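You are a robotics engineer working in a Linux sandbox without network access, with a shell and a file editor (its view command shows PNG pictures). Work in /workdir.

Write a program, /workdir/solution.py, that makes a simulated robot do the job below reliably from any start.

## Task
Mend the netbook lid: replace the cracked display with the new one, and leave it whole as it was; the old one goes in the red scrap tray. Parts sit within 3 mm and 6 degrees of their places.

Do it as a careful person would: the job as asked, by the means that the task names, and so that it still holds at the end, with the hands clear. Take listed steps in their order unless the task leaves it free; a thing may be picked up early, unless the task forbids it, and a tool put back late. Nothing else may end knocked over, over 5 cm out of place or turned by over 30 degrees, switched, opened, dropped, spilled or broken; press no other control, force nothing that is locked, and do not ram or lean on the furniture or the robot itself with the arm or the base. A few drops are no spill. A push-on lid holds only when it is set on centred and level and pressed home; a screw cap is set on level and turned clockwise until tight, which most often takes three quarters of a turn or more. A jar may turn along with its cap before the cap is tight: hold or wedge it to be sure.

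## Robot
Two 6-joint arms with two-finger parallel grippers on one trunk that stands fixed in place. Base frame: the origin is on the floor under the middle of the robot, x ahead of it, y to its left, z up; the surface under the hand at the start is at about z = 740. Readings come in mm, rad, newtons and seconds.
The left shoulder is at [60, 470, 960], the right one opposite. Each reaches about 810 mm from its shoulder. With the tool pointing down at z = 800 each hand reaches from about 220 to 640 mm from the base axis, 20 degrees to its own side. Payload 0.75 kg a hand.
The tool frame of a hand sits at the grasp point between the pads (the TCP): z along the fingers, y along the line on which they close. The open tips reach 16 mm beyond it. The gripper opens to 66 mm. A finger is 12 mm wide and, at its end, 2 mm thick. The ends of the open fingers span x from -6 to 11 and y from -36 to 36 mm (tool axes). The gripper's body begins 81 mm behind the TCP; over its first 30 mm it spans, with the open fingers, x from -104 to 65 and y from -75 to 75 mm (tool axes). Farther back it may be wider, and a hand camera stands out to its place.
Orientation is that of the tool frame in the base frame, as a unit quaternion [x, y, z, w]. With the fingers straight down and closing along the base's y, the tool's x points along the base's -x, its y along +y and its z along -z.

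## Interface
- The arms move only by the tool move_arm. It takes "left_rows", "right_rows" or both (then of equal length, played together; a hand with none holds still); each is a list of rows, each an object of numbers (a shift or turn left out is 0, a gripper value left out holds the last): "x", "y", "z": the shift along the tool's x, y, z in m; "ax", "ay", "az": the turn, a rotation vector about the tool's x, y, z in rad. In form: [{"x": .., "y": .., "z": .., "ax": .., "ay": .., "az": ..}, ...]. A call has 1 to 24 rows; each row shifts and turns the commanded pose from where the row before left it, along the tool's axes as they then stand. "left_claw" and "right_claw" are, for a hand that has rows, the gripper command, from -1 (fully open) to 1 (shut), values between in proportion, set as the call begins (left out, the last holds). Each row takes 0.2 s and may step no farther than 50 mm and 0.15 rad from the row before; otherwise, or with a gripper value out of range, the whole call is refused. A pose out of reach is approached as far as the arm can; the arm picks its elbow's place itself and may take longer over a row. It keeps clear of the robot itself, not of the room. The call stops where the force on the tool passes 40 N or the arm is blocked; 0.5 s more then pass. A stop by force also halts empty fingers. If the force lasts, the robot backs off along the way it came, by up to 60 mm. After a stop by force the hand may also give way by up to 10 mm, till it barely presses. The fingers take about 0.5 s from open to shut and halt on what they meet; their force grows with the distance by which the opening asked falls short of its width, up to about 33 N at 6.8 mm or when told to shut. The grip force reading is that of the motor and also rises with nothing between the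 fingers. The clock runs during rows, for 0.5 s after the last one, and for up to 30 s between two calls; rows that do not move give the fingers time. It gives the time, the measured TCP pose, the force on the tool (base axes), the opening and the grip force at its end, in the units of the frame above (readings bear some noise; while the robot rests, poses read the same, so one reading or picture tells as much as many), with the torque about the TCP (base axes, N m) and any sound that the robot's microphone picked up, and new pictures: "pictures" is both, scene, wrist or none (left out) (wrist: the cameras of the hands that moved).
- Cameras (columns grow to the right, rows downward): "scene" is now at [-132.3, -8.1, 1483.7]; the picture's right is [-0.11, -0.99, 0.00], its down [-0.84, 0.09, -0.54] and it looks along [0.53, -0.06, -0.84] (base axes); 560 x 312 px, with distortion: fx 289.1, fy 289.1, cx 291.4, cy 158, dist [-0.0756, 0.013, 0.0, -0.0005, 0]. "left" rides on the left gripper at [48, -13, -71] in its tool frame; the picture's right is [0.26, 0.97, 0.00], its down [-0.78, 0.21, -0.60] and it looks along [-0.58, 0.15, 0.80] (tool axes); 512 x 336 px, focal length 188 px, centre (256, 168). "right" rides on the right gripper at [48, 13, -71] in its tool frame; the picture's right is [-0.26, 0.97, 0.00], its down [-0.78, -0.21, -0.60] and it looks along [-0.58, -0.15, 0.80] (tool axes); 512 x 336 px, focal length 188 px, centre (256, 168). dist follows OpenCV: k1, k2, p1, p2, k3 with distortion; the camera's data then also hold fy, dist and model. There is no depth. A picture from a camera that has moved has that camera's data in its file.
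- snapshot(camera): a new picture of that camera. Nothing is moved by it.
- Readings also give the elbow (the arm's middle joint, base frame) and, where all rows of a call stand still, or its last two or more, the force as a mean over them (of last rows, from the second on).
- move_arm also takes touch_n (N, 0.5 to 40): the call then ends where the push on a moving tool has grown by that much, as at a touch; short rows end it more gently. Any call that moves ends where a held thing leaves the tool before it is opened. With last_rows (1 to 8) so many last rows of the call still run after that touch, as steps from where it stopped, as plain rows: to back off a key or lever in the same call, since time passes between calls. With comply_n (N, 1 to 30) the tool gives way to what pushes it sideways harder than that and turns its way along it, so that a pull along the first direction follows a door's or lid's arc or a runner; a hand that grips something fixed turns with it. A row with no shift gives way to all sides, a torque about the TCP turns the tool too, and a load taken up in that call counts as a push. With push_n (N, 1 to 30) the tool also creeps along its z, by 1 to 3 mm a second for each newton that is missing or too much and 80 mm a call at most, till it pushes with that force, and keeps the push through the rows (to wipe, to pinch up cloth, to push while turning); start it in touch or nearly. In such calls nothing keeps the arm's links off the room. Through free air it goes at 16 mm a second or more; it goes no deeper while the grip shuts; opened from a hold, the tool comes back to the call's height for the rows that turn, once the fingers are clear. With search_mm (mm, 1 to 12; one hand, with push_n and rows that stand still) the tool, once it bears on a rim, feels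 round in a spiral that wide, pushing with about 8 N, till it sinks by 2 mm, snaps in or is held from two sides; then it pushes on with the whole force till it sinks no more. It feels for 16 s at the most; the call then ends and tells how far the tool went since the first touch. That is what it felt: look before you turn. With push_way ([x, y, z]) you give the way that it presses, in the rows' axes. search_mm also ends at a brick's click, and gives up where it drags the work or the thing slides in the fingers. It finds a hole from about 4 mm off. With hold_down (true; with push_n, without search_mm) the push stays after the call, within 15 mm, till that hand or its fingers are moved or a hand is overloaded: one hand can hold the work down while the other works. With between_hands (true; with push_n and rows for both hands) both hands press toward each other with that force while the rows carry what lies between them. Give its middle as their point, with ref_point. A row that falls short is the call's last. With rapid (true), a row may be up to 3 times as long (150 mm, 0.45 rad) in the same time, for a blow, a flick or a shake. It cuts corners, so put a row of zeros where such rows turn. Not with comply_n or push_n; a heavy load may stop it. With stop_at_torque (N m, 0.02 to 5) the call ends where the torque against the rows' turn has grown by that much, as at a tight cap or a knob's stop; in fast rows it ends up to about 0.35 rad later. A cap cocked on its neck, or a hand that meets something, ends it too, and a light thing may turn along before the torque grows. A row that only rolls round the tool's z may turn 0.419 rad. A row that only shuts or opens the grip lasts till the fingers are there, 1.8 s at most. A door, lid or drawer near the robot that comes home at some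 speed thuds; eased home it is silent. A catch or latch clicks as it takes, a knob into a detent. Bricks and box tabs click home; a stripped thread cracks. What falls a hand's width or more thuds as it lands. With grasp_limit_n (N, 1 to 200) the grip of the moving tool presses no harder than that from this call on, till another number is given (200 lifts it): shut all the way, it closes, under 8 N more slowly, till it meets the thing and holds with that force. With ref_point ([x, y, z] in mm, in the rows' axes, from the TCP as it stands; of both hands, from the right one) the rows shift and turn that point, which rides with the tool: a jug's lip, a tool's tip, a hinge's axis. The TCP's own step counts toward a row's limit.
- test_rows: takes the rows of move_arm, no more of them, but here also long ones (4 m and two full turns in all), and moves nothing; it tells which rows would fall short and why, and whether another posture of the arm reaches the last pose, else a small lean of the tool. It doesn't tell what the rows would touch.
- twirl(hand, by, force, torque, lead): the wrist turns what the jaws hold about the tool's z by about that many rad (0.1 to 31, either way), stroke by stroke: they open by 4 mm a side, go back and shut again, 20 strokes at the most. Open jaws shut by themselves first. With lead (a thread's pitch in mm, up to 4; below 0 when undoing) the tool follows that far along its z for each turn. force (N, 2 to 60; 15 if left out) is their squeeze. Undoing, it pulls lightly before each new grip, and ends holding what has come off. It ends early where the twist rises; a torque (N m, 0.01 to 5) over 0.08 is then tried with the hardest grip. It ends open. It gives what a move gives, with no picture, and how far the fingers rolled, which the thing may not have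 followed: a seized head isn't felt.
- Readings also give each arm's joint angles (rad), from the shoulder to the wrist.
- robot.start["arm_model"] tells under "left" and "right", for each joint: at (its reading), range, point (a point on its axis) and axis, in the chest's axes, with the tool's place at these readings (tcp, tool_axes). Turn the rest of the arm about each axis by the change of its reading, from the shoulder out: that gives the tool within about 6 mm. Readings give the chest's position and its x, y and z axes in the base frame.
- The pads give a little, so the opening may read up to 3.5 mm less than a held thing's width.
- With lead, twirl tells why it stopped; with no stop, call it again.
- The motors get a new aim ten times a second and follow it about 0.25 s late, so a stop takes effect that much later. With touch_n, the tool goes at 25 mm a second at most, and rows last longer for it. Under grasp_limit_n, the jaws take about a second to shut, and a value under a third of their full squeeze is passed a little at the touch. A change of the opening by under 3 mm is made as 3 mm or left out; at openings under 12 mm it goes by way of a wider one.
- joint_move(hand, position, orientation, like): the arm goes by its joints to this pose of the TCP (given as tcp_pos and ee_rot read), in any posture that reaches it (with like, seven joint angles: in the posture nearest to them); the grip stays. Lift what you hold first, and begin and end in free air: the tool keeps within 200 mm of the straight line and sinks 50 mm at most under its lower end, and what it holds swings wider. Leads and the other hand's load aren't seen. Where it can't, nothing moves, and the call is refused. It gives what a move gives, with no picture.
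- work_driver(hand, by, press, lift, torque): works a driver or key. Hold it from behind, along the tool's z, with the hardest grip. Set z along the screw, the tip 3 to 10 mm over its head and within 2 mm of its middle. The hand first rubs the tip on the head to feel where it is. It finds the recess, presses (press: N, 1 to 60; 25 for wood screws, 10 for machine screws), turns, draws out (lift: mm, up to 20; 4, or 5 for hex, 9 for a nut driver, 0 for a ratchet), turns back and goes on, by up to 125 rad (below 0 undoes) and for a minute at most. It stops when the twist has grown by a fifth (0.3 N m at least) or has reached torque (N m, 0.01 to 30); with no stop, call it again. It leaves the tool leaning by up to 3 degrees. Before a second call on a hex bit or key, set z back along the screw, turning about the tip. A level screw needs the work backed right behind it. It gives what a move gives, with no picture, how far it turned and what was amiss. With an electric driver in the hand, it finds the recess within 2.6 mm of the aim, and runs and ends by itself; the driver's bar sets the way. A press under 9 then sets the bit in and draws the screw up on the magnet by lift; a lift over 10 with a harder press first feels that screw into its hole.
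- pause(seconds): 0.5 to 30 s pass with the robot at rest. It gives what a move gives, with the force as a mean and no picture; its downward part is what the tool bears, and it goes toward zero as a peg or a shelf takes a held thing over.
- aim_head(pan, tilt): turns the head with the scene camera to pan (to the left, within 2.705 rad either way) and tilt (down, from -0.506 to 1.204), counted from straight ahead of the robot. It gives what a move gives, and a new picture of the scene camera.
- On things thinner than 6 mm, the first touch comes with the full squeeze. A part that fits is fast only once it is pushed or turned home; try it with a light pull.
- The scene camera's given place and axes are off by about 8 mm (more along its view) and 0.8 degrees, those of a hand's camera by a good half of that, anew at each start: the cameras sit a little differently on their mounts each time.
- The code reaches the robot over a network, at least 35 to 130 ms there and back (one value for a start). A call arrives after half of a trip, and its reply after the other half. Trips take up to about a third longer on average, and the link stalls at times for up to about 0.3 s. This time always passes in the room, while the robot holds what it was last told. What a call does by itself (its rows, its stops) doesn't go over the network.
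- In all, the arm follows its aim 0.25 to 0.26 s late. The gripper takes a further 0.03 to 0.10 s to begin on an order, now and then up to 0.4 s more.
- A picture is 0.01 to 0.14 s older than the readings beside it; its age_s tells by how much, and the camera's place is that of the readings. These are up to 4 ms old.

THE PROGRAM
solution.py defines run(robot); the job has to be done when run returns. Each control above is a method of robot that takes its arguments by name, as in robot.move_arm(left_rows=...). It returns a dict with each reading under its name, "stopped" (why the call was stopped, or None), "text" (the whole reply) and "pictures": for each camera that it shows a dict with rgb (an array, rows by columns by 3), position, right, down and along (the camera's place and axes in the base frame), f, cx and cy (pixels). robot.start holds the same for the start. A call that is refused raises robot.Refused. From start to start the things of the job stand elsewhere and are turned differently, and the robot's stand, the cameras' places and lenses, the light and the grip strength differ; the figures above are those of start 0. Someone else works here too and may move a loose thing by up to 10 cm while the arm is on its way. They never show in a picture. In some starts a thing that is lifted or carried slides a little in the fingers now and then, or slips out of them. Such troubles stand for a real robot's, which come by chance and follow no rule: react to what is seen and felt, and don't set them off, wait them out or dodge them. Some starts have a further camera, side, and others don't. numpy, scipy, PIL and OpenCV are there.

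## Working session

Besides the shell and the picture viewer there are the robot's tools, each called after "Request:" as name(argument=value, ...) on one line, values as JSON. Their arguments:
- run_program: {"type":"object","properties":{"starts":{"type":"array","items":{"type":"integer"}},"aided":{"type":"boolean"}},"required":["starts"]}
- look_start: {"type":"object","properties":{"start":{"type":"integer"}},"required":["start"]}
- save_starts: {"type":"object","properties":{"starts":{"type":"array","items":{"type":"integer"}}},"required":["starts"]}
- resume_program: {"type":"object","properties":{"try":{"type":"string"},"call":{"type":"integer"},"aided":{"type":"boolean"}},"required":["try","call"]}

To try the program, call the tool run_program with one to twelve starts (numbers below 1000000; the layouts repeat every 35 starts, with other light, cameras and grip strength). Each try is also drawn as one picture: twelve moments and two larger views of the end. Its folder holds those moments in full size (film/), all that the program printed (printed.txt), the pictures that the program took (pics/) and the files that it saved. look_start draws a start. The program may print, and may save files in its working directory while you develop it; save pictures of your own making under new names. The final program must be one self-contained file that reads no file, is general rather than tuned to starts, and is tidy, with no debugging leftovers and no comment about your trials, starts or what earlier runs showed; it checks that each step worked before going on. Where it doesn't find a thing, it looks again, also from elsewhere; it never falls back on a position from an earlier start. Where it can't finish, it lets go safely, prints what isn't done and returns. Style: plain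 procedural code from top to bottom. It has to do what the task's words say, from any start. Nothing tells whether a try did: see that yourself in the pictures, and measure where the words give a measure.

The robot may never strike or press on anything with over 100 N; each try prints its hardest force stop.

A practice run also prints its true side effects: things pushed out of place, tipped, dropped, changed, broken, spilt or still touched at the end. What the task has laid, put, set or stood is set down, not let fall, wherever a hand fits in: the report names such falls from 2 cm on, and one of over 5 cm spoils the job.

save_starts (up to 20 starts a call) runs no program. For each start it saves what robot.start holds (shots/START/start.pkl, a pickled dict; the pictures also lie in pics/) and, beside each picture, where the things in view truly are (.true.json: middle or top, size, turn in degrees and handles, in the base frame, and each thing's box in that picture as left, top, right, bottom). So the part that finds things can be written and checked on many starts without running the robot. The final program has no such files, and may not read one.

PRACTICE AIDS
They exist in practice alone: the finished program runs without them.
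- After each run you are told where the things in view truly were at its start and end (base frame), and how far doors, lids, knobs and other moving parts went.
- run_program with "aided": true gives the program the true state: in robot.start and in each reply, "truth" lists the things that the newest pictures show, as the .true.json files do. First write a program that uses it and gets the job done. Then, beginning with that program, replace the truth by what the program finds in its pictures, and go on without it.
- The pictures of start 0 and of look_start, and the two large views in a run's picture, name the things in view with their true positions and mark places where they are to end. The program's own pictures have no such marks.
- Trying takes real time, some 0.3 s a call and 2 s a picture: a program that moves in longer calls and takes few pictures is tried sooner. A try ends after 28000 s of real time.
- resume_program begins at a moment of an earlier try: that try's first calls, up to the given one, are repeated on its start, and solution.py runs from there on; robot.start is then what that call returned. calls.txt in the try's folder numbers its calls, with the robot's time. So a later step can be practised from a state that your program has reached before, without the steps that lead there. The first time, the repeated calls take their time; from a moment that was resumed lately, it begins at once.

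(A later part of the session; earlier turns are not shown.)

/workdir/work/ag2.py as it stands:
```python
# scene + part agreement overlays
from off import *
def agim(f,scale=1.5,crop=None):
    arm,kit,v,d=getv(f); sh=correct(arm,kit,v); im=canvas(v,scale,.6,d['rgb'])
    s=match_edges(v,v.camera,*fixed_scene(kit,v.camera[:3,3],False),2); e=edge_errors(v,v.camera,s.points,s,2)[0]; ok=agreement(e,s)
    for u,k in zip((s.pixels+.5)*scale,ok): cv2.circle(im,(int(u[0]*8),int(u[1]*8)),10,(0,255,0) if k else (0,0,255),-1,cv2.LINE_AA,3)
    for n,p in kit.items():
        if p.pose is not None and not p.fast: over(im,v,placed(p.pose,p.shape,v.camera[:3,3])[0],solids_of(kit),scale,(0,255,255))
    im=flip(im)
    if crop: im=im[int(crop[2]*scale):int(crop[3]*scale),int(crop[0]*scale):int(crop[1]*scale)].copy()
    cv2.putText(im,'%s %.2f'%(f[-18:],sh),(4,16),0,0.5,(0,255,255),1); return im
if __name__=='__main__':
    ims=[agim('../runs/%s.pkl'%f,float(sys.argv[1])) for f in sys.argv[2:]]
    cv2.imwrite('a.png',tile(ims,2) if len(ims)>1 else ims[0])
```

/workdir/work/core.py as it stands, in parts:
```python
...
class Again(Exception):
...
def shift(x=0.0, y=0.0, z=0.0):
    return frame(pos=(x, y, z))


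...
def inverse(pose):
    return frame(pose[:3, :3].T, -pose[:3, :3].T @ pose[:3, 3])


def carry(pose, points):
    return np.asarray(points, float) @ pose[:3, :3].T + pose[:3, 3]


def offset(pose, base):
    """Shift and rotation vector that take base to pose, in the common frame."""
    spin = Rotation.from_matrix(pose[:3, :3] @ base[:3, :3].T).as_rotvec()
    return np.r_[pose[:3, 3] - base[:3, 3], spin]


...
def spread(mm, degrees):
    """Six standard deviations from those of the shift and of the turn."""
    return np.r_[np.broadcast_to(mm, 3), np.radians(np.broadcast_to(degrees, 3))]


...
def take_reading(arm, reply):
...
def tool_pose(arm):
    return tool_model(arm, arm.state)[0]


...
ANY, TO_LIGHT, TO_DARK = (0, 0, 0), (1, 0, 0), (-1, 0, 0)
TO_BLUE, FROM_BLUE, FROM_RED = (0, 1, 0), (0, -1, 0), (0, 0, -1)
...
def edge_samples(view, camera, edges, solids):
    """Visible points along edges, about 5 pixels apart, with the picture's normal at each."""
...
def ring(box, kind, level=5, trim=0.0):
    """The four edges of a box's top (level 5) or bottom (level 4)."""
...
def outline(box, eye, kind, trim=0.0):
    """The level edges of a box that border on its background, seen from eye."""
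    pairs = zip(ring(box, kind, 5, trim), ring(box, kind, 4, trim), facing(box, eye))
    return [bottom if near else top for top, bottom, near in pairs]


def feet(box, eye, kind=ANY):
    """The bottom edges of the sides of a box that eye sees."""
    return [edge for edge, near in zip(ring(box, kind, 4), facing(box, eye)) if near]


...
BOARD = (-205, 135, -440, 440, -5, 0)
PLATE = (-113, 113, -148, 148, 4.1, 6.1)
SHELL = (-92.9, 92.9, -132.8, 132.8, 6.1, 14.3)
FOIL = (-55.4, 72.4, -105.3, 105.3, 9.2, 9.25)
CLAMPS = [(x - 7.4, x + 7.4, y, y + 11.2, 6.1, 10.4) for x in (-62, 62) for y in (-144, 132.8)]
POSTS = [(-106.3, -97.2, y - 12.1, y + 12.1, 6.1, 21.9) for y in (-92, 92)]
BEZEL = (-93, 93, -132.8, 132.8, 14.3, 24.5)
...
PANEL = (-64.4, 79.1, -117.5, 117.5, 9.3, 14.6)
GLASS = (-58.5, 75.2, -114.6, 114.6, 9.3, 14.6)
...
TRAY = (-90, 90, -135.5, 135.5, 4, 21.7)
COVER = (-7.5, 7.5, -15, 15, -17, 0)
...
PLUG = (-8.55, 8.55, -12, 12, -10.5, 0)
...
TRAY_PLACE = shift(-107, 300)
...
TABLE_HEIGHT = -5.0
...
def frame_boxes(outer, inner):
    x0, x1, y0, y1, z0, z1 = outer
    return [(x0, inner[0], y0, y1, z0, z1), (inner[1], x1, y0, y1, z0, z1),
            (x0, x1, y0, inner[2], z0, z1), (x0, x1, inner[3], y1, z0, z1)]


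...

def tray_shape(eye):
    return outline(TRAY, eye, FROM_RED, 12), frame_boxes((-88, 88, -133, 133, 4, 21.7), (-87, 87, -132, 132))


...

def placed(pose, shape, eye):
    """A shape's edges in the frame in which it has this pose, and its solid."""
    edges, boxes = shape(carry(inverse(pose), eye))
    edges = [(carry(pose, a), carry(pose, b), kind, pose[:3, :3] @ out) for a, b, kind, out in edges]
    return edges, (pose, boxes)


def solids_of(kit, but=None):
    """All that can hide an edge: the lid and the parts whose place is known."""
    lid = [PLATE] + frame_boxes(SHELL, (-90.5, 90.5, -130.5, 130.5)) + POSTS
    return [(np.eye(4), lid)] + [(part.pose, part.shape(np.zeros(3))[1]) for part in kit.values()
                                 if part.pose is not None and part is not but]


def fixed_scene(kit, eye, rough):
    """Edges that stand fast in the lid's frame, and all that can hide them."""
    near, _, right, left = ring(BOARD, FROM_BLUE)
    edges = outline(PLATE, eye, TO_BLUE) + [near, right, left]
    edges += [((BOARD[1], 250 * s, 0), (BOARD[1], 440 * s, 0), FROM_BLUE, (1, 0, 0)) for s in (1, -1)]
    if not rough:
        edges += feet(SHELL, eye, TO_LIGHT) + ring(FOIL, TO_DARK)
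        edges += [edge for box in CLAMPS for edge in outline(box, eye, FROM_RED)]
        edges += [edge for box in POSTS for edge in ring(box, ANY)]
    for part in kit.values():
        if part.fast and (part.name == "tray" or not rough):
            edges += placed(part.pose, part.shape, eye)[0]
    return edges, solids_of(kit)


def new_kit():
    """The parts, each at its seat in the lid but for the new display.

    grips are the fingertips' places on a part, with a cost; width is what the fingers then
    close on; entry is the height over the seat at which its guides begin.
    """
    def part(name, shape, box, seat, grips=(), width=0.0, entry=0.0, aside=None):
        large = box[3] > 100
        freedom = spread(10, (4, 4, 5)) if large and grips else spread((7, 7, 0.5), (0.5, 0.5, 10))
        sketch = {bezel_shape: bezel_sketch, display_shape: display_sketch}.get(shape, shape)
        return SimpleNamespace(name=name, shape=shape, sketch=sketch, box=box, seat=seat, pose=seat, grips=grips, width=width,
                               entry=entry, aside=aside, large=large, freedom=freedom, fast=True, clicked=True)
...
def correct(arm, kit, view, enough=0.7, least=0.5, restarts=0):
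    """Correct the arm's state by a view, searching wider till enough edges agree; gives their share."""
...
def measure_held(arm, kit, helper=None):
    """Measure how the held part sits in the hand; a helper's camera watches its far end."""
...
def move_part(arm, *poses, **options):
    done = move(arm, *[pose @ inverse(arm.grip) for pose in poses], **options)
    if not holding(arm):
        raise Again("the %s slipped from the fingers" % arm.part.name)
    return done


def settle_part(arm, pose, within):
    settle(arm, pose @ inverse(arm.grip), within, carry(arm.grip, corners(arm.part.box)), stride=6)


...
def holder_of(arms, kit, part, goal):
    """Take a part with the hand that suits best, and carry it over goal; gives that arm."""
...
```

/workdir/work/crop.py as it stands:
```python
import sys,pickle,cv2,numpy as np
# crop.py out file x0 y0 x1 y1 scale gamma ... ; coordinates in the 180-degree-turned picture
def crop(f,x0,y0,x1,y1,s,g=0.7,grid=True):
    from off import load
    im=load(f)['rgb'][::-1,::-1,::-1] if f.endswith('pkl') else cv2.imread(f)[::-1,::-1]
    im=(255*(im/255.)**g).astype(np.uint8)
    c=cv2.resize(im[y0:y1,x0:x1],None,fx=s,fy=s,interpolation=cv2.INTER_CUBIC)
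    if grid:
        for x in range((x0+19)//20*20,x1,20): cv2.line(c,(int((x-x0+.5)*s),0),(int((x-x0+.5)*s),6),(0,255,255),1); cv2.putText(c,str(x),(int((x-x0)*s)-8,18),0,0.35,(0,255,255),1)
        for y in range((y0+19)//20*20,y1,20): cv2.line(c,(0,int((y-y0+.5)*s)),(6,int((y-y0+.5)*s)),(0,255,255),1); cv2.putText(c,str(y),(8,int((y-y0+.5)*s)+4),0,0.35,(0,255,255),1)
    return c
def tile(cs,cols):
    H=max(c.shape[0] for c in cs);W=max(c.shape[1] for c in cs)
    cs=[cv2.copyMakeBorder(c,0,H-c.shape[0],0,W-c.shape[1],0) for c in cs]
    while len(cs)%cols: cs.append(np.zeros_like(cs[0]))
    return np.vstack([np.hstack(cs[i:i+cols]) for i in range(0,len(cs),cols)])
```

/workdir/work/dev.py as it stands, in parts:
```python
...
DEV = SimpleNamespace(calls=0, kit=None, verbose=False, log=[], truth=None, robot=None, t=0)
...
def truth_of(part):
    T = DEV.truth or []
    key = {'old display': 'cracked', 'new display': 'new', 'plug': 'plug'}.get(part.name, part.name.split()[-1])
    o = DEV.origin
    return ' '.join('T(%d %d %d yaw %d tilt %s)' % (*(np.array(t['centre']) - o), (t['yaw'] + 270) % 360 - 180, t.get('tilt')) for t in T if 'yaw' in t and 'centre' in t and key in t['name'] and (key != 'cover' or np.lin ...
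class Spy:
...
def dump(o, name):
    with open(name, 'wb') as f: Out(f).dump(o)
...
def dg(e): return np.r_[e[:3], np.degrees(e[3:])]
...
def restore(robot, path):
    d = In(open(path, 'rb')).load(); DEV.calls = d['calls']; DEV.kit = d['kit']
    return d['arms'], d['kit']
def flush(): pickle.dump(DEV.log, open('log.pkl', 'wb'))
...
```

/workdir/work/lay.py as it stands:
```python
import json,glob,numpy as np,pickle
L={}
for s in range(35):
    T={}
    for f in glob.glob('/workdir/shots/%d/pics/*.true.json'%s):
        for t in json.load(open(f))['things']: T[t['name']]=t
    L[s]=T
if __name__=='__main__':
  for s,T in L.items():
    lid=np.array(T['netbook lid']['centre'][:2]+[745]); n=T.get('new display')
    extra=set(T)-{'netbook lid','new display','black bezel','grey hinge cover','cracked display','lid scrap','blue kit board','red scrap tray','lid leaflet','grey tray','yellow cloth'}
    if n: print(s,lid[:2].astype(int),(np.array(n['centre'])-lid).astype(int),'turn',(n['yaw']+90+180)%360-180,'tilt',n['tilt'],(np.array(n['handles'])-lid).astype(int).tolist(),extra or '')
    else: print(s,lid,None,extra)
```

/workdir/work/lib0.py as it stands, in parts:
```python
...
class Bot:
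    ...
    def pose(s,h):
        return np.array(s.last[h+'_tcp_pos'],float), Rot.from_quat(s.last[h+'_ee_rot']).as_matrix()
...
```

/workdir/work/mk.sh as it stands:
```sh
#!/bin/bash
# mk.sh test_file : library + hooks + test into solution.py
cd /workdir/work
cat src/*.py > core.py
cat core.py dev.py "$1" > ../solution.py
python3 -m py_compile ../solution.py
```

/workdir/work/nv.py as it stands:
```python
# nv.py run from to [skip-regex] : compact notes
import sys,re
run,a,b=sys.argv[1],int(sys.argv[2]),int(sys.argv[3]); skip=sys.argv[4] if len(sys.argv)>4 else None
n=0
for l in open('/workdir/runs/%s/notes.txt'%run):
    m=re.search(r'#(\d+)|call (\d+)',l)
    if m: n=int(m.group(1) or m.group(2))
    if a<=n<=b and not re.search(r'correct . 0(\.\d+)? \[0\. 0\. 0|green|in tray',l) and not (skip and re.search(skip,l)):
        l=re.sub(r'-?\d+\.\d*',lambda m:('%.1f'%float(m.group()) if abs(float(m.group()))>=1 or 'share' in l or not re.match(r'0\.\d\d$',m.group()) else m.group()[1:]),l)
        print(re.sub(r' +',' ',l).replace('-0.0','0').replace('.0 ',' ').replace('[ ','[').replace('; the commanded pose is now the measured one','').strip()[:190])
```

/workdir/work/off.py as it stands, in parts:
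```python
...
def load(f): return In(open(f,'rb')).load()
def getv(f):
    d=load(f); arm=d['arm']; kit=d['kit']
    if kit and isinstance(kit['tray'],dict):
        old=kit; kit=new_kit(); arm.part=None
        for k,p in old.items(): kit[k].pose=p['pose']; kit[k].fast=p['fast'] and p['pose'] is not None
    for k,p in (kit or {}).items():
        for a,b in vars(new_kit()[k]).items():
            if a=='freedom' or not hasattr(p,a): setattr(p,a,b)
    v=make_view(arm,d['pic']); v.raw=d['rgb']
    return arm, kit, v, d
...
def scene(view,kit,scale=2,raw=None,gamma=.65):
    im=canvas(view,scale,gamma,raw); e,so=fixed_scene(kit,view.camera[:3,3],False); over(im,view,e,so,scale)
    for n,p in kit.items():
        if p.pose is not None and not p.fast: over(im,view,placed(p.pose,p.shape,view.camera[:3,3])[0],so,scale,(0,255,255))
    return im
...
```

```bash
cd /workdir/work; for s in 4 7 8 9 10 12 14; do echo == $s; awk '/checkpoint 6/{f=1} /checkpoint 7/{f=0} /checkpoint 8/{f=1} f' ../runs/021_start$s/notes.txt | grep "hover\|lowered\|AGAIN\|check\|stopped" | sed 's/  */ /g; s/\[ /[/g; s/\([0-9]\.[0-9]\)[0-9]/\1/g' | awk '/hover/{printf "%s H(%s %s %s)", $1,$3,$4,$5; next} /lowered/{print " L(",$3,$4,$5,")",$NF; next} /checkpoint/{print "cp",$3; next} {print substr($0,1,90)}' | tr '\n' ';' ; echo; done
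```

```text
== 4
cp 6;#257 H([-0.6 0.0 6.9) L( [-0.1 0.5 0.7 ) False;cp 8;AGAIN the left cover is not where it was;#375 H([0.0 -1.1 17.5) L( [-2.8 -1.0 7.2 ) False; #394 stopped in row 3 (left hand): the force on the tool passed its limit at 40 N (the re;#397 H([0.8 -0.9 19.8) #398 stopped in row 11 (left hand): the force on the tool passed its limit at 40 N (the r; L( [0.8 -0.9 20. ) False;#407 H([-0.2 -0.5 16.8) L( [-3.1 -1.4 6.0 ) False;#417 H([0.0 -0.1 16.4) L( [0.5 -0.2 15.8 ) False;#423 H([-0.0 -0.3 16.8) L( [0.2 -0.2 15.9 ) False;#430 H([-0.1 0.4 16.6) L( [0.0 0.2 16.2 ) False;AGAIN the left cover does not go into its guides;#460 H([-0.0 0.4 15.9) L( [0.5 -0.7 -0.6 ) False;cp 9;#491 H([-0.1 -0.6 16.3) L( [0.2 -0.9 0.3 ) False;
== 7
cp 6;#266 H([-0.3 -0.1 6.8) L( [0.4 -0.6 0.2 ) False;cp 8;#421 H([-0.0 0.3 16.3) L( [0.0 -0.4 10.4 ) False;#429 H([0.0 0.1 16.2) L( [-0.3 0.2 1.0 ) False;cp 9;#460 H([0.4 0.5 16.6) L( [0.4 0.3 10.2 ) False;#468 H([-0.1 0.3 16.3) L( [0.5 -0.8 0.8 ) False;
== 8
cp 6;#260 H([0.4 -0.0 6.9) L( [0.3 -0.2 1.2 ) False;cp 8;#368 H([-0.0 -0.1 16.5) L( [0.1 -0.1 10.2 ) False;#376 H([-0.0 -0.3 16.4) L( [0.0 0.9 0.2 ) False;cp 9;#407 H([0.1 -0.4 15.5) L( [0.3 -1.4 10.3 ) False;#413 H([-0.3 0.1 16.9) L( [0.3 -0.8 11.0 ) False;#420 H([0.0 -0.4 16.4) L( [0.0 -1.0 10.5 ) False;#428 H([0.3 0.3 16.7) L( [0.5 -0.7 10.8 ) False;#435 H([-0.2 -0.4 16.1) L( [-0.0 -1.3 10.6 ) False;#442 H([0.2 0.1 16.3) L( [0.0 -0.8 10.8 ) False;AGAIN the right cover does not go into its guides;#476 H([0.0 -0.6 16.8) L( [0.7 -0.4 0.1 ) False;
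== 9
cp 6;#290 H([-0.3 -0.0 7.2) L( [0.4 0.0 -0.0 ) False;cp 8;#388 H([0.1 -0.1 16.3) L( [0.1 0.5 12.3 ) False;#394 H([-0.1 0.3 15.5) L( [0.1 0.5 11.7 ) False;#408 H([0.1 0.1 15.9) L( [-0.1 0.2 11.1 ) False;#414 H([0.1 -0.1 16.2) L( [0.3 0.4 10.8 ) False;#421 H([0.2 -0.2 17.7) L( [0.6 -0.1 0.7 ) False;cp 9;#448 H([0.5 0.2 16.8) L( [0.4 1.2 0.4 ) False;
== 10
cp 6;#242 H([0.2 -0.1 7.0) L( [0.2 -0.1 0.3 ) False;#257 H([-0.8 0.0 5.8) L( [-0.0 0.0 0.8 ) False;#269 H([0.5 0.4 6.6) L( [0.1 -0. 0.9 ) False;#283 H([0.1 -0.8 7.6) L( [-0.0 0.0 1.0 ) False;#299 H([-0. -0.4 7.2) L( [0.4 -0.2 1.1 ) False;#308 H([0.2 0.4 6.5) L( [-0.1 -0.5 0.7 ) False;AGAIN the plug does not go into its guides;#342 H([0.0 0.0 6.6) L( [0.7 0.1 0.1 ) False;#353 H([0.5 0.3 6.8) L( [0.2 0.1 0.6 ) False;#362 H([-0.1 -0.6 7.3) L( [0.0 -0.4 1.2 ) False;cp 8;#481 H([-0.5 0.5 16.6) L( [-0.9 -0.0 1.6 ) False;cp 9;#516 H([-0.2 0.2 16.8) L( [-0.0 0.1 0.8 ) False;
== 12
cp 6;#253 H([0.0 0.3 7.2) L( [1.0 0.3 0.3 ) False;cp 8;#354 H([-0.2 -0.1 17.6) L( [0.6 1.0 -0.1 ) False;cp 9;#385 H([-0.3 0.5 17.0) L( [1.2 -0.3 -0.6 ) False;
== 14
cp 6;#243 H([0.1 -0.1 6.5) L( [0.1 0.6 1.0 ) False;cp 8;AGAIN the left cover is not where it was;#345 H([0.0 0.5 15.7) L( [0.1 0.5 0.6 ) False;cp 9;#375 H([0.3 0.4 16.9) L( [0.5 -0.1 0.4 ) False;
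```

```bash
cd /workdir/work; cat > mv.py <<'E'
from off import *
for d in sorted(sum([glob.glob('/workdir/runs/%s_*'%p) for p in sys.argv[1:]],[])):
    last={}; out=[]
    for f in sorted(glob.glob(d+'/v0*.pkl')):
        D=load(f)
        held=D['arm'].part.name if D['arm'].part is not None else None
        for t in D['truth'] or []:
            if 'centre' not in t or 'cover' in t['name']: continue
            c=np.array(t['centre'],float); n=t['name']
            if n in last and np.linalg.norm(c-last[n][0])>8 and abs(c[2]-last[n][0][2])<6 and c[2]<768 and not (held and held.split()[-1] in n): out.append('%s #%d-%d %s'%(n,last[n][1],D['call'],(c-last[n][0]).astype(int)))
            last[n]=(c,D['call'])
    print(d[14:],out)
E
python3 mv.py 020 021; du -sh ../runs; df -h /workdir | tail -1
```

```text
020_start0 []
020_start1 []
020_start2 []
020_start3 []
021_start10 []
021_start11 []
021_start12 []
021_start13 []
021_start14 []
021_start2 []
021_start4 []
021_start5 []
021_start6 ['netbook lid #199-215 [3 8 0]']
021_start7 []
021_start8 []
021_start9 []
1.9G	../runs
/dev/vda        252G  3.4G   78G   5% /
```

```bash
cd /workdir/work; python3 -c "
import cv2,glob,numpy as np
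ims=[cv2.resize(cv2.imread(glob.glob('/workdir/shots/%d/pics/*scene.png'%s)[0]),(640,357)) for s in (15,9,2,7)]
cv2.imwrite('a.png',np.vstack([np.hstack(ims[:2]),np.hstack(ims[2:])]))"
python3 -c "
from lay import L
for s in (15,9):
  for n,t in L[s].items(): print(s,n,t.get('centre') or t.get('top'),t.get('size'))"
```

```text
15 new display [423.0, -437.0, 759.0] [247.0, 150.0, 13.0]
15 black bezel [543.0, -150.0, 764.0] [266.0, 186.0, 10.0]
15 grey hinge cover [446.0, -242.0, 764.0] [30.0, 24.0, 17.0]
15 cracked display [547.0, -150.0, 760.0] [247.0, 150.0, 13.0]
15 lid scrap [436.0, 150.0, 749.0] [266.0, 176.0]
15 red scrap tray [436.0, 150.0, 756.0] [272.0, 182.0, 22.0]
15 blue kit board [508.0, -150.0, 746.0] [880.0, 340.0, 13.0]
15 netbook lid [543.0, -150.0, 757.0] [296.0, 226.0, 24.0]
9 new display [439.0, -439.0, 759.0] [247.0, 150.0, 13.0]
9 black bezel [493.0, -100.0, 764.0] [266.0, 186.0, 10.0]
9 grey hinge cover [396.0, -192.0, 764.0] [30.0, 24.0, 17.0]
9 cracked display [497.0, -100.0, 760.0] [247.0, 150.0, 13.0]
9 lid scrap [386.0, 200.0, 749.0] [266.0, 176.0]
9 red scrap tray [386.0, 200.0, 756.0] [272.0, 182.0, 22.0]
9 blue kit board [458.0, -100.0, 746.0] [880.0, 340.0, 13.0]
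9 netbook lid [493.0, -100.0, 757.0] [296.0, 226.0, 24.0]
9 lid leaflet [750.0, -106.0, 873.0] [420.0, 193.0, 265.0]
```

View /workdir/work/a.png

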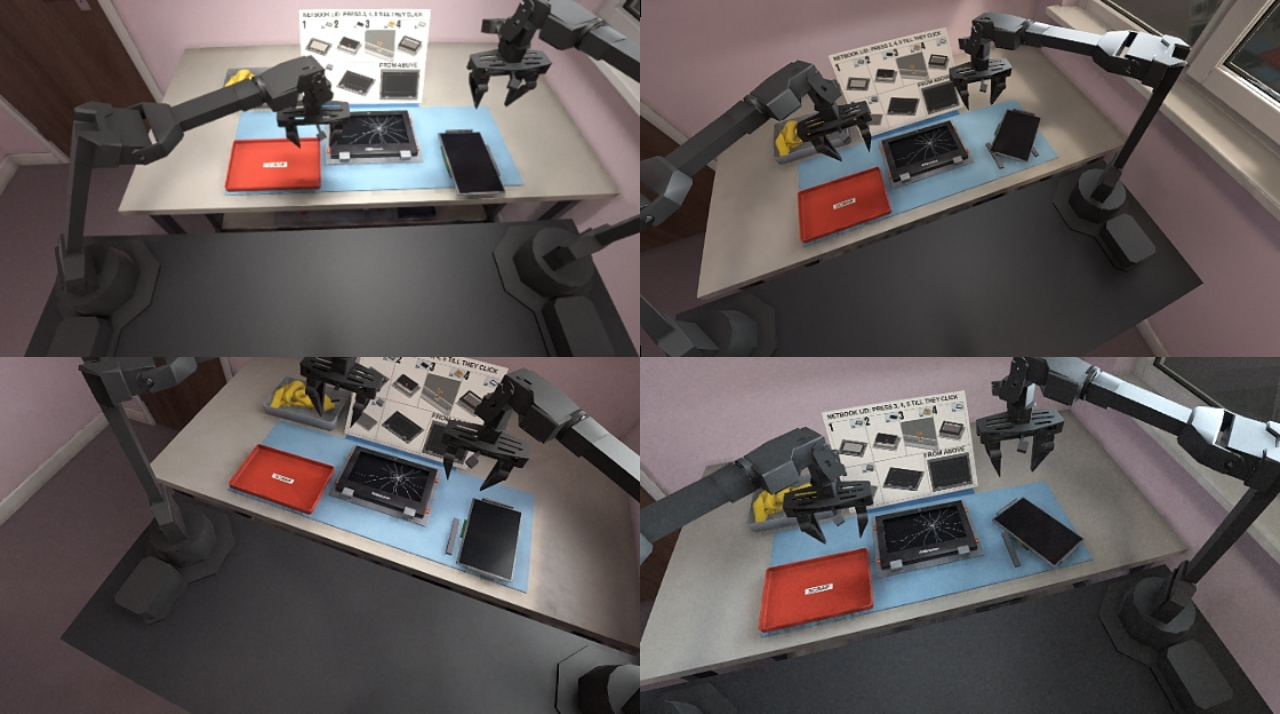

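```bash
cd /workdir/work; grep checkpoint ../runs/021_start12/notes.txt; cat > t11.py <<'E'
def run(robot):
    robot = Spy(robot)
    arms, kit = restore(robot, '/workdir/runs/021_start12/cp_8.pkl')
    part = kit['left cover']; part.clicked = False
    arm = holder_of(arms, kit, part, part.seat)
    for dx, dy, push in ((-2.5, 0, 6), (0, 2.5, 6), (2, -2, 6), (-2, -2, 8), (1.5, 1.5, 4)):
        goal = shift(dx, dy) @ part.seat
        settle_part(arm, shift(z=part.entry + 4) @ goal, 1.5); measure_held(arm, kit)
        settle_part(arm, shift(z=part.entry + 2) @ goal, 0.6)
        move_part(arm, shift(z=9) @ goal, stride=2.5, free=False)
        print('try', dx, dy, 'at', dg(offset(part.pose, part.seat)), arm.force)
        t = DEV.t
        down = tool_pose(arm)[:3, :3].T @ [0, 0, -1]
        r = robot.move_arm(**{arm.side + '_rows': [{'x': 0.0}] * 2}, push_n=push, search_mm=4, push_way=list(map(float, down)))
        take_reading(arm, r); arm.lag[:] = 0
        print('  ->', dg(offset(part.pose, part.seat)), arm.force, '%.1fs' % (DEV.t - t), r['stopped'], r.get('heard'), {k: v for k, v in r.items() if k not in ('pictures', 'text', 'truth', 'stopped') and not k.startswith(('left_', 'right_', 'chest'))})
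        measure_held(arm, kit); print('  seen', dg(offset(part.pose, part.seat)), truth_of(part))
        move_part(arm, shift(z=part.entry + 6) @ part.seat, stride=4, free=False)
    flush()
E
./mk.sh t11.py
```

```text
== checkpoint 0 call 42 t 71.3
== checkpoint 1 call 63 t 99.7
== checkpoint 2 call 86 t 133.7
== checkpoint 3 call 117 t 179.0
== checkpoint 4 call 140 t 212.4
== checkpoint 5 call 171 t 254.8
== checkpoint 6 call 215 t 316.7
== checkpoint 7 call 261 t 382.2
== checkpoint 8 call 330 t 478.7
== checkpoint 9 call 362 t 525.4
```

Request:
resume_program(try="021_start12", call=330, aided=true)

```text
start 12: the program ran to its end; ended at 610 s after 69 calls; force stops 0; side effects: lid hinge l is still touched; picture: runs/022_start12/film.png
truly, at the start (base frame, mm): new display middle [474.0, -310.0, 758.0], turned -112.0 degrees; black bezel middle [493.0, 0.0, 764.0], turned -90.0 degrees; grey hinge cover middle [396.0, 92.0, 764.0], turned -90.0 degrees; grey hinge cover middle [396.0, -92.0, 764.0], turned -90.0 degrees; cracked display middle [497.0, 0.0, 760.0], turned -90.0 degrees; lid scrap top [386.0, 300.0, 749.0], turned -90.0 degrees; red scrap tray middle [386.0, 300.0, 756.0], turned -90.0 degrees; blue kit board middle [458.0, 0.0, 746.0], turned -90.0 degrees; netbook lid middle [493.0, 0.0, 757.0], turned -90.0 degrees
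truly, at the end (base frame, mm): new display middle [497.0, 0.0, 760.0], turned -90.0 degrees; black bezel middle [493.0, 0.0, 764.0], turned -90.0 degrees; grey hinge cover middle [394.0, 92.0, 783.0], turned -90.0 degrees; cracked display middle [385.0, 300.0, 755.0], turned -90.0 degrees; lid scrap top [386.0, 301.0, 749.0], turned -90.0 degrees; blue kit board middle [458.0, 0.0, 746.0], turned -90.0 degrees; netbook lid middle [493.0, 0.0, 757.0], turned -90.0 degrees; red scrap tray middle [386.0, 301.0, 756.0], turned -90.0 degrees; lid leaflet middle [749.0, -5.0, 873.0], turned -93.0 degrees; grey tray middle [738.0, 375.0, 760.0], turned -90.0 degrees
n about the tool's z of": [3.84, -2.269], 'the left tool went since the first touch': [1.9, 0.8, -11.2], 'stopped in row 2 (left hand)': 'it sank and bears again, or is held from two sides; the commanded pose is now the measured one'}
  seen [ 0.93  0.33  0.1   0.   -0.28 -0.08] T(-97 92 20 yaw -1 tilt 1)
try 0 2.5 at [ 0.87  1.33 11.82 -0.27 -0.21  0.08] [ 1.  -1.5  2.3]
  -> [ 0.57  0.27  0.06 -0.44 -0.42  0.47] [ 1.1 -2.   8. ] 18.2s None None {'t': 541.5, "left joints allow a turn about the tool's z of": [3.84, -2.269], 'the left tool went since the first touch': [0.0, -0.3, -0.3]}
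  seen [ 0.92  0.51 -0.04 -0.39 -0.52  0.45] T(-97 92 20 yaw 0 tilt 2)
try 2 -2 at [ 0.67 -1.   11.09  0.3   0.38 -0.02] [-2.9  2.2 13.3]
  -> [ 0.29  0.58 -0.96 -0.53 -0.26 -0.08] [ 0.6 -1.5  2. ] 3.5s stopped in row 2 (left hand): it sank and bears again, or is held from two sides; the commanded pose is now the measured one snap {'t': 554.8, "left joints allow a turn about the tool's z of": [3.84, -2.269], 'the left tool went since the first touch': [-0.4, 1.7, -12.0], 'heard': 'snap', 'stopped in row 2 (left hand)': 'it sank and bears again, or is held from two sides; the commanded pose is now the measured one'}
  seen [ 0.74  0.83 -1.01 -0.45 -0.25 -0.12] T(-97 92 19 yaw 0 tilt 2)
try -2 -2 at [-0.77 -2.43 12.88  0.01 -0.31 -0.14] [-1.2  2.6  5.7]
  -> [ 0.65  0.04  0.3  -0.12 -0.13  0.24] [-0.1 -0.5  5. ] 17.1s stopped in row 2 (left hand): it sank and bears again, or is held from two sides; the commanded pose is now the measured one None {'t': 582.9, "left joints allow a turn about the tool's z of": [3.84, -2.269], 'the left tool went since the first touch': [1.1, 2.3, -12.4], 'stopped in row 2 (left hand)': 'it sank and bears again, or is held from two sides; the commanded pose is now the measured one'}
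  seen [ 0.98  0.36  0.13 -0.05 -0.24  0.22] T(-97 92 20 yaw 0 tilt 1)
try 1.5 1.5 at [ 1.94  0.38 13.86 -0.39 -0.14  0.1 ] [-1.4  1.8 11.4]
  -> [ 0.01  0.64  0.56 -3.35 -1.61  0.17] [0.  0.4 2.5] 8.5s stopped in row 2 (left hand): it sank and bears again, or is held from two sides; the commanded pose is now the measured one None {'t': 607.4, "left joints allow a turn about the tool's z of": [3.84, -2.269], 'the left tool went since the first touch': [-1.8, 0.8, -13.2], 'stopped in row 2 (left hand)': 'it sank and bears again, or is held from two sides; the commanded pose is now the measured one'}
  seen [ 0.44  1.21  0.45 -3.22 -1.98  0.16] T(-97 92 20 yaw 0 tilt 5)
```

```bash
cd /workdir/work; cp -r src src_v1; python3 - <<'E'
import re
p='src/50_shapes.py'; s=open(p).read()
s=s.replace('''def tray_shape(eye):''','''def board_shape(eye):
    near, _, right, left = ring(BOARD, FROM_BLUE)
    far = [((BOARD[1], 250 * side, 0), (BOARD[1], 440 * side, 0), FROM_BLUE, (1, 0, 0)) for side in (1, -1)]
    return [near, right, left] + far, [BOARD]


def lid_sketch(eye):
    return outline(PLATE, eye, TO_BLUE), [PLATE] + frame_boxes(SHELL, (-90.5, 90.5, -130.5, 130.5)) + POSTS


def lid_shape(eye):
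    edges, boxes = lid_sketch(eye)
    edges += feet(SHELL, eye, TO_LIGHT) + ring(FOIL, TO_DARK)
    edges += [edge for box in CLAMPS for edge in outline(box, eye, FROM_RED)]
    return edges + [edge for box in POSTS for edge in ring(box, ANY)], boxes


def tray_shape(eye):''')
a=s.index('def placed('); 
s=s[:a]+'''def placed(pose, shape, eye):
    """A shape's edges in the frame in which it has this pose."""
    edges = shape(carry(inverse(pose), eye))[0]
    return [(carry(pose, a), carry(pose, b), kind, pose[:3, :3] @ out) for a, b, kind, out in edges]


def solids_of(kit, but=None):
    """All that can hide an edge: the parts whose place is known."""
    return [(part.pose, part.shape(np.zeros(3))[1]) for part in kit.values()
            if part.pose is not None and part is not but and part.box is not BOARD]


def fixed_scene(kit, eye, rough):
    """Edges that stand fast in the lid's frame, and all that can hide them."""
    edges = []
    for part in kit.values():
        if part.fast and not (rough and part.grips):
            edges += placed(part.pose, part.sketch if rough else part.shape, eye)
    return edges, solids_of(kit)


def new_part(name, shape, box, seat, grips=(), width=0.0, entry=0.0, aside=None):
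    """A part, at its seat.

    grips are the fingertips' places on it, each with a cost; width is what the fingers then
    close on; entry is the height over the seat at which its guides begin; aside is where it
    waits. It is fast while it is known to be at its seat.
    """
    large = box[3] > 100
    sketches = {lid_shape: lid_sketch, bezel_shape: bezel_sketch, display_shape: display_sketch}
    freedom = spread(10, (4, 4, 5)) if large and grips else spread((7, 7, 0.5), (0.5, 0.5, 10))
    return SimpleNamespace(name=name, shape=shape, sketch=sketches.get(shape, shape), box=box, seat=seat, pose=seat,
                           grips=grips, width=width, entry=entry, aside=aside, large=large, freedom=freedom,
                           fast=True, clicked=True)


def new_kit():
    """All the things of the job by name. The new display's place is not known yet."""
    cover = [((-1.7, 0, -10.5), 0)]
    bars = [((x, y, 17.3), abs(x + 3) / 2) for x in (-3, -22, -40) for y in (122.4, -122.4)]
    ears = [((x, y, GLASS[5]), abs(x - 7)) for x in (7, -8, 22) for y in (120.7, -120.7)]
    parts = [
        new_part("board", board_shape, BOARD, np.eye(4)),
        new_part("lid", lid_shape, PLATE, np.eye(4)),
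        new_part("tray", tray_shape, TRAY, TRAY_PLACE),
        new_part("left cover", cover_shape, COVER, shift(-101.8, 92, 27.2), cover, 30, 14.5, shift(-162, 80, 17)),
        new_part("right cover", cover_shape, COVER, shift(-101.8, -92, 27.2), cover, 30, 14.5, shift(-162, -80, 17)),
        new_part("bezel", bezel_shape, BEZEL, np.eye(4), bars, 20.8, 5.0, shift(-70, 586, TABLE_HEIGHT - BEZEL[4])),
        new_part("plug", plug_shape, PLUG, shift(-74.9, 0, 22.1), [((-1, 0, -6), 0)], 24, 5.0, shift(-158, 0, 10.5)),
        new_part("old display", display_shape, PANEL, np.eye(4), ears, 6.2, 5.5),
        new_part("new display", display_shape, PANEL, np.eye(4), ears, 6.2, 5.5)]
    kit = {part.name: part for part in parts}
    kit["new display"].pose = None
    kit["new display"].fast = False
    return kit
'''
open(p,'w').write(s)
p='off.py'; s=open(p).read()
s=s.replace("    for k,p in (kit or {}).items():","    if kit and 'lid' not in kit:\n        kit={**{k:new_kit()[k] for k in ('board','lid')},**kit}; kit['board'].fast=kit['tray'].fast\n    for k,p in (kit or {}).items():")
s=s.replace("view.camera[:3,3])[0],so","view.camera[:3,3]),so")
open(p,'w').write(s)
p='ag2.py'; s=open(p).read()
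s=s.replace("v.camera[:3,3])[0],solids_of","v.camera[:3,3]),solids_of").replace("not p.fast: over","not p.fast and n!='board': over")
open(p,'w').write(s)
E
cat src/*.py > core.py; cat > sh.py <<'E'
from off import *
R=[]
for d in sorted(glob.glob('/workdir/runs/021_*'))[int(sys.argv[1])::2]:
    for f in sorted(glob.glob(d+'/v0*.pkl'))[18::2]:
        arm,kit,v,D=getv(f)
        if kit['tray'].fast: continue
        n=len(edge_samples(v,v.camera,*fixed_scene(kit,v.camera[:3,3],False)).points)
        p0=tool_pose(arm); s=correct(arm,kit,v); e=offset(tool_pose(arm),p0)
        R.append((f[14:],n,s,np.linalg.norm(e[:3])))
pickle.dump(R,open('sh%s.pkl'%sys.argv[1],'wb'))
E
export OMP_NUM_THREADS=1; time (python3 sh.py 0 & python3 sh.py 1; wait); python3 - <<'E'
import pickle,numpy as np
R=sum([pickle.load(open('/workdir/work/sh%d.pkl'%i,'rb')) for i in (0,1)],[])
A=np.array([r[1:] for r in R])
for lo,hi in ((0,10),(10,25),(25,40),(40,60),(60,100),(100,200),(200,999)):
    m=(A[:,0]>=lo)&(A[:,0]<hi)
    if m.any(): print(lo,hi,m.sum(),np.percentile(A[m,1],[0,5,25,50]).round(2),np.percentile(A[m,2],[50,95,100]).round(1))
print([(r[0],r[1],round(r[2],2)) for r in R if r[1]>=40 and r[2]<0.66])
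E
```

```text
0 10 132 [0. 0. 0. 0.] [0. 0. 0.]
10 25 24 [0.18 0.18 0.28 0.4 ] [0.  0.2 0.3]
25 40 18 [0.57 0.57 0.74 0.79] [0.2 0.5 0.6]
40 60 44 [0.02 0.04 0.14 0.93] [0.1 0.7 0.9]
60 100 31 [0.01 0.04 0.15 0.79] [0.2 0.6 0.8]
100 200 144 [0.29 0.78 0.88 0.92] [0.3 1.  1.7]
200 999 154 [0.57 0.69 0.9  0.95] [0.4 0.9 2.3]
[('021_start10/v0227l.pkl', 154, np.float64(0.6)), ('021_start10/v0244l.pkl', 374, np.float64(0.64)), ('021_start10/v0259l.pkl', 372, np.float64(0.63)), ('021_start10/v0271l.pkl', 374, np.float64(0.64)), ('021_start10/v0285l.pkl', 377, np.float64(0.63)), ('021_start10/v0301l.pkl', 393, np.float64(0.64)), ('021_start10/v0340l.pkl', 404, np.float64(0.63)), ('021_start10/v0348l.pkl', 399, np.float64(0.57)), ('021_start10/v0358l.pkl', 400, np.float64(0.57)), ('021_start6/v0215r.pkl', 58, np.float64(0.21)), ('021_start6/v0232r.pkl', 54, np.float64(0.04)), ('021_start6/v0240r.pkl', 59, np.float64(0.17)), ('021_start6/v0248r.pkl', 93, np.float64(0.15)), ('021_start6/v0255r.pkl', 66, np.float64(0.18)), ('021_start6/v0261r.pkl', 98, np.float64(0.12)), ('021_start6/v0265r.pkl', 95, np.float64(0.15)), ('021_start6/v0272r.pkl', 96, np.float64(0.04)), ('021_start6/v0277r.pkl', 97, np.float64(0.07)), ('021_start6/v0281r.pkl', 98, np.float64(0.04)), ('021_start6/v0288r.pkl', 95, np.float64(0.04)), ('021_start6/v0305r.pkl', 95, np.float64(0.01)), ('021_start6/v0315l.pkl', 114, np.float64(0.29)), ('021_start6/v0321l.pkl', 66, np.float64(0.12)), ('021_start6/v0328l.pkl', 40, np.float64(0.02)), ('021_start6/v0333l.pkl', 56, np.float64(0.02)), ('021_start6/v0339l.pkl', 52, np.float64(0.04)), ('021_start6/v0344l.pkl', 56, np.float64(0.04)), ('021_start6/v0350l.pkl', 52, np.float64(0.04)), ('021_start6/v0354l.pkl', 55, np.float64(0.05)), ('021_start6/v0359l.pkl', 51, np.float64(0.04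)), ('021_start6/v0362l.pkl', 49, np.float64(0.04)), ('021_start6/v0367l.pkl', 57, np.float64(0.04)), ('021_start6/v0373l.pkl', 52, np.float64(0.04))]
real	0m23.718s
user	0m37.134s
sys	0m0.691s
```

```bash
cd /workdir/work; grep -h -B3 "not where it was" ../runs/021_start4/notes.txt ../runs/021_start14/notes.txt | cut -c1-150 | sed 's/  */ /g'; python3 nv.py 021_start10 215 247; ls ../runs/021_start4/v03[3-5]* ../runs/021_start14/v03[0-3]* | xargs -n1 basename | tr '\n' ' '
```

```text
#337 plan left cover left [ -1.7 0. -10.5] [ 0. 0. -1.] -1.0 0.004897495290208553
#340 rest left cover 0.86 30 [-0.19 0.35 -0.05 -0. 0.01 0.04] T(-157 80 9 yaw 0 tilt 0)
#342 rest left cover 0.58 26 [-0.03 -0.18 -0.04 -0.01 0. 0.34] T(-157 80 9 yaw 0 tilt 0)
AGAIN the left cover is not where it was
--
#315 found left cover [-162.28 80.28 16.08] 0.96 yaw -0.3 tilt 0.5 T(-158 80 9 yaw 0 tilt 0)
#315 plan left cover left [ -1.7 0. -10.5] [ 0. 0. -1.] -1.0 0.2861441499417765
#318 rest left cover 0.18 6 [ 0. 0.29 0. 0. 0. -0.48] T(-162 40 9 yaw -1 tilt 0)
AGAIN the left cover is not where it was
#217 final new display .84 [-0.2 .14 .57 -0.1 -0.2 -0.2] False T(4 0 15 yaw 0 tilt 0)
#217 misfit 0.8 1.1
== checkpoint 6 call 217 t 320.8
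#221 search plug .83/25 .83/25 .50/6 .42/5 .00/0 .45/15 .63/17 .46/12 .68/17
#221 found plug [-156.7 .99 10.5] .83 yaw 1.4 tilt 0 T(-157 1 5 yaw 1 tilt 0)
#221 plan plug left [-1 0 -6.0] [0 0 -1.0] -1 -1.4
#224 rest plug .90 38 [-0.1 0 .02 0 0 -0.2] T(-157 1 5 yaw 1 tilt 0)
#227 rest plug .92 48 [.37 .05 0 .01 0 -0.4] T(-157 1 5 yaw 1 tilt 0)
#229 at grip [0 -0.2 -0.3 .02 0 -0.2]
#232 held plug .96 43 gap 23.5 change [-1 .15 -0.2 .02 0 0] pose [-81.4 .04 23.9 0 -0.1 .83] T(-157 0 41 yaw 0 tilt 0)
#234 held plug .96 43 gap 23.5 change [-0.1 .21 .09 0 .33 .03] pose [2.6 1.7 23.5 -0.5 .46 .67] T(-73 2 41 yaw 0 tilt 1)
#237 wide .84 steady .80
#237 held plug .80 36 gap 23.5 change [0 .11 .07 0 -0.1 0] pose [1.3 1.1 9.5 -0.2 -0.1 .16] T(-74 1 27 yaw 0 tilt 0)
#242 hover [.22 -0.2 7.1 -0.2 .12 .18]
#243 lowered [.29 -0.1 .35 -0.1 -0.4 -0.1] [0.5 1.1 6.4] False
#244 wide .74 steady .68
#244 held plug .70 30 gap 23.5 change [1.8 0 .33 0 .56 .05] pose [2.3 .09 .73 -0.1 0.1 -0.1] T(-75 0 18 yaw -1 tilt 0)
#244 misfit 2.3 0.8
v0309l.pkl v0310r.pkl v0315l.pkl v0318l.pkl v0322l.pkl v0325l.pkl v0327l.pkl v0334l.pkl v0336l.pkl v0338l.pkl v0331l.pkl v0332r.pkl v0337l.pkl v0340l.pkl v0342l.pkl v0346l.pkl v0349l.pkl v0351l.pkl v0356l.pkl v0358l.pkl 
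```

```bash
cd /workdir/work; cat > z1.py <<'E'
from ag2 import *
ims=[agim('../runs/%s.pkl'%f,3,(150,363,110,260)) for f in sys.argv[1:]]
cv2.imwrite('a.png',tile(ims,2))
E
python3 z1.py 021_start4/v0342l 021_start10/v0244l 021_start10/v0237l 021_start12/v0252l 2>&1 | tail -3; ls ../runs/021_start12/v025*
```

```text
    def load(f): return In(open(f,'rb')).load()
                           ~~~~^^^^^^^^
FileNotFoundError: [Errno 2] No such file or directory: '../runs/021_start12/v0252l.pkl'
../runs/021_start12/v0255l.pkl
```

```bash
cd /workdir/work; python3 z1.py 021_start4/v0342l 021_start10/v0244l 021_start10/v0237l 021_start12/v0255l
```

```text
(no output)
```

View /workdir/work/a.png

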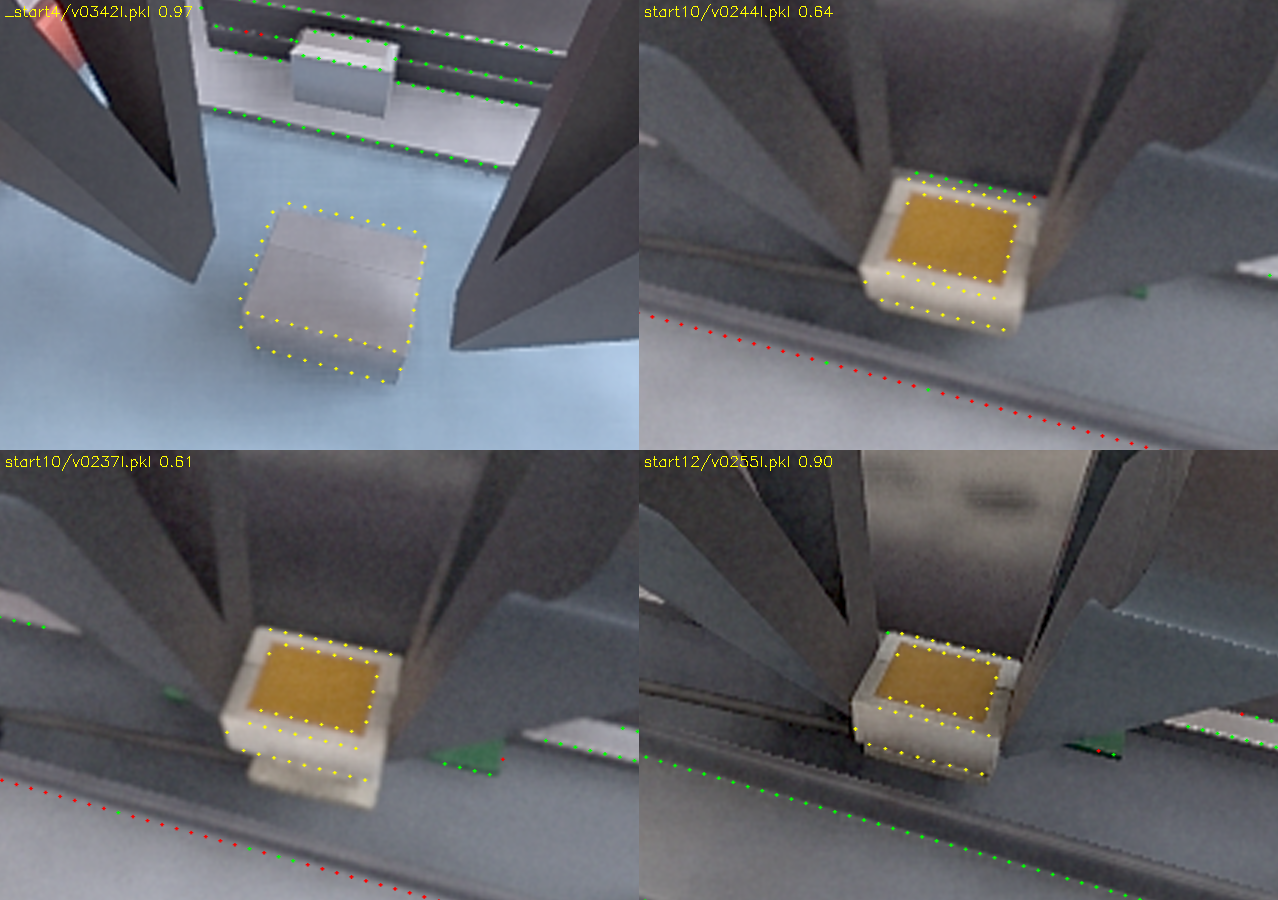

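```bash
cd /workdir/work; cat > dr.py <<'E'
from off import *
for d in sorted(sum([glob.glob('/workdir/runs/%s_*'%p) for p in sys.argv[1:]],[])):
    out={}
    for f in sorted(glob.glob(d+'/v0*.pkl')):
        a=load(f)['arm']
        if a.part is not None and a.part.large:
            droop=np.degrees(np.arcsin(a.grip[1,2]))
            out.setdefault(a.part.name[:3],[]).append((a.gap,abs(droop)))
    print(d[14:],' '.join('%s g%.1f-%.1f d%.1f'%(k,min(g for g,_ in v),max(g for g,_ in v),max(x for _,x in v)) for k,v in out.items()))
E
python3 dr.py 020 021; python3 nv.py 021_start2 172 200 | head -20;  python3 nv.py 020_start2 255 312 | head -24
```

```text
020_start0 bez g20.0-20.0 d0.4 old g5.6-5.6 d2.1 new g5.6-5.6 d2.8
020_start1 bez g19.8-19.8 d0.5 old g5.4-5.4 d2.5 new g5.4-5.4 d2.6
020_start2 bez g19.8-19.8 d0.6 old g5.6-5.6 d2.6 new g5.6-5.6 d3.9
020_start3 bez g19.8-19.8 d4.3 old g5.6-5.6 d1.8 new g5.6-5.6 d2.6
021_start10 bez g19.9-19.9 d1.9 old g5.5-5.5 d1.7 new g5.5-5.8 d5.2
021_start11 bez g19.9-19.9 d0.2 old g5.5-5.5 d2.2 new g5.5-5.5 d3.3
021_start12 bez g19.8-19.8 d4.0 old g5.4-5.4 d1.9 new g5.4-5.8 d5.4
021_start13 bez g19.9-19.9 d3.3 old g5.5-5.5 d1.9 new g5.5-5.5 d3.0
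021_start14 bez g20.0-20.0 d3.7 old g5.6-5.6 d1.8 new g5.6-5.6 d2.7
021_start2 bez g19.8-19.8 d2.7 old g5.6-5.6 d2.3 new g5.6-6.3 d9.0
021_start4 bez g19.9-19.9 d0.6 old g5.5-5.5 d1.6 new g5.5-5.5 d3.8
021_start5 bez g20.0-20.0 d0.7 old g5.5-5.5 d2.3 new g5.5-5.5 d3.4
021_start6 bez g19.8-19.8 d3.3 old g5.6-5.6 d1.7 new g5.3-6.8 d33.5
021_start7 bez g19.9-19.9 d2.8 old g5.5-5.5 d2.4 new g5.5-5.5 d3.9
021_start8 bez g19.8-19.8 d5.5 old g5.6-5.6 d1.5 new g5.6-5.6 d2.6
021_start9 bez g20.1-20.1 d1.0 old g5.4-5.4 d3.1 new g5.4-5.4 d2.5
#172 rest new display .97 191 [-1.9 -1.6 -0.5 -1.9 -0.9 .36] T(-78 -320 12 yaw -92 tilt 4)
#175 rest new display .74 133 [-0.2 -0.1 .06 .07 .08 -0.1] T(-78 -320 12 yaw -92 tilt 4)
#180 at grip [.84 .42 2.8 -0.3 -0.3 0]
#183 held new display .86 142 gap 5.6 change [-0.3 -3.1 -4.5 .49 2 -1.4] pose [-81.7 -322.9 24.7 -5.3 -1.2 -92.8 ] T(-78 -320 42 yaw -92 tilt 5)
#185 correct r .72 [2.1 .38 -0.1 0 -0.3 -0.1]
#185 held new display .89 147 gap 5.6 change [-0.2 .88 .07 .05 -0.1 .44] pose [-81.6 -321.4 27.4 .14 -0.1 -46.1] T(-80 -321 44 yaw -46 tilt 0)
#187 wide .72 steady .39
#187 held new display .73 122 gap 5.6 change [5 -3.1 -13.3 -6.6 1.9 -2.7] pose [-78.4 -325.2 12.7 -6.5 2.4 -2.9] T(-79 -322 26 yaw -1 tilt 6)
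#189 wide .47 steady .42
#189 held new display .43 71 gap 6.3 change [-1.3 .41 2.2 .98 -0.2 .67] pose [-49.7 -273.9 20.1 -0.1 .95 -3.7] T(-66 -274 21 yaw 5 tilt 6)
AGAIN the new display is not seen in the hand
#191 stopped in row 6 (right hand): the held thing left the tool
FAILED the new display slipped from the fingers
#256 held plug .89 34 change [0 .04 .08 0 .36 .04] pose [.29 -0.6 8.2 -0.1 .48 -0.1] T(-75 -1 26 yaw 0 tilt 2)
#260 hover [.31 .11 7.2 0 0.2 0.3 ]
#261 lowered [.56 .57 1.5 -0.1 -0.4 -0.1] [-0.9 2.6 5.8] False
#262 held plug .76 29 change [.12 0 .01 .01 -0.9 0] pose [.81 .59 1.4 -0.1 -1.3 -0.2 ] T(-75 0 19 yaw 0 tilt 1)
#262 misfit 1.2 1.6
#263 pressed 12 [1.2 .44 -0.7 -0.2 -1.5 -0.5] [2 -2 14.9] False
#264 HEARD snap
#264 pressed 17 [1.4 .31 -1.4 -0.2 -1.7 -0.4] [2.2 -1.4 18.4] True
#268 final plug .98 [-0.2 .12 .52 0 .08 .03] True T(-74 0 16 yaw 0 tilt 0)
== checkpoint 7 call 268 t 371.6
#271 search bezel .92/164
#271 found bezel [-69.4 583.2 -22.0] yaw 0.1 tilt 0.6 0 -0.1 T(-70 585 0 yaw 0 tilt 0)
#271 plan bezel left [-3 122.4 17.3] [0 0 -1.0] -1 -0.1
#274 rest bezel .91 115 [-0.7 1.1 -0.2 .24 -0.4 .09]
#276 rest bezel 0.9 113 [-0.2 -0.3 -0.2 -0.1 -0.2 -0.1]
#279 at grip [-0.2 -0.1 -0.7 .11 .09 .07]
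#282 held bezel .89 105 change [.44 .07 .37 -0.3 -0.4 0] pose [-68.6 584.2 21.8 -0.2 -0.4 .27] T(-69 585 44 yaw 0 tilt 0)
#284 held bezel .89 105 change [.01 0 .03 0 0 0 ] pose [-67 582.6 20.7 .14 .03 .28] T(-67 583 43 yaw 0 tilt 0)
#286 held bezel .89 105 change [.01 .01 0 0 0 0 ] pose [-67.8 584.7 21.8 .13 .04 0.1 ] T(-68 585 44 yaw 0 tilt 0)
#287 stopped in row 9 (left hand): the held thing left the tool
AGAIN the bezel slipped from the fingers
#292 search bezel .56/101 .57/104 .51/98 .60/111 .55/101 .62/112
#294 search bezel .40/64 .69/105 .69/107 .54/86 .52/82 .67/102
#294 found bezel [-74 515.8 24.3] yaw 0.8 tilt 3.5 0 -0.1 T(-62 527 16 yaw 0 tilt 6)
```

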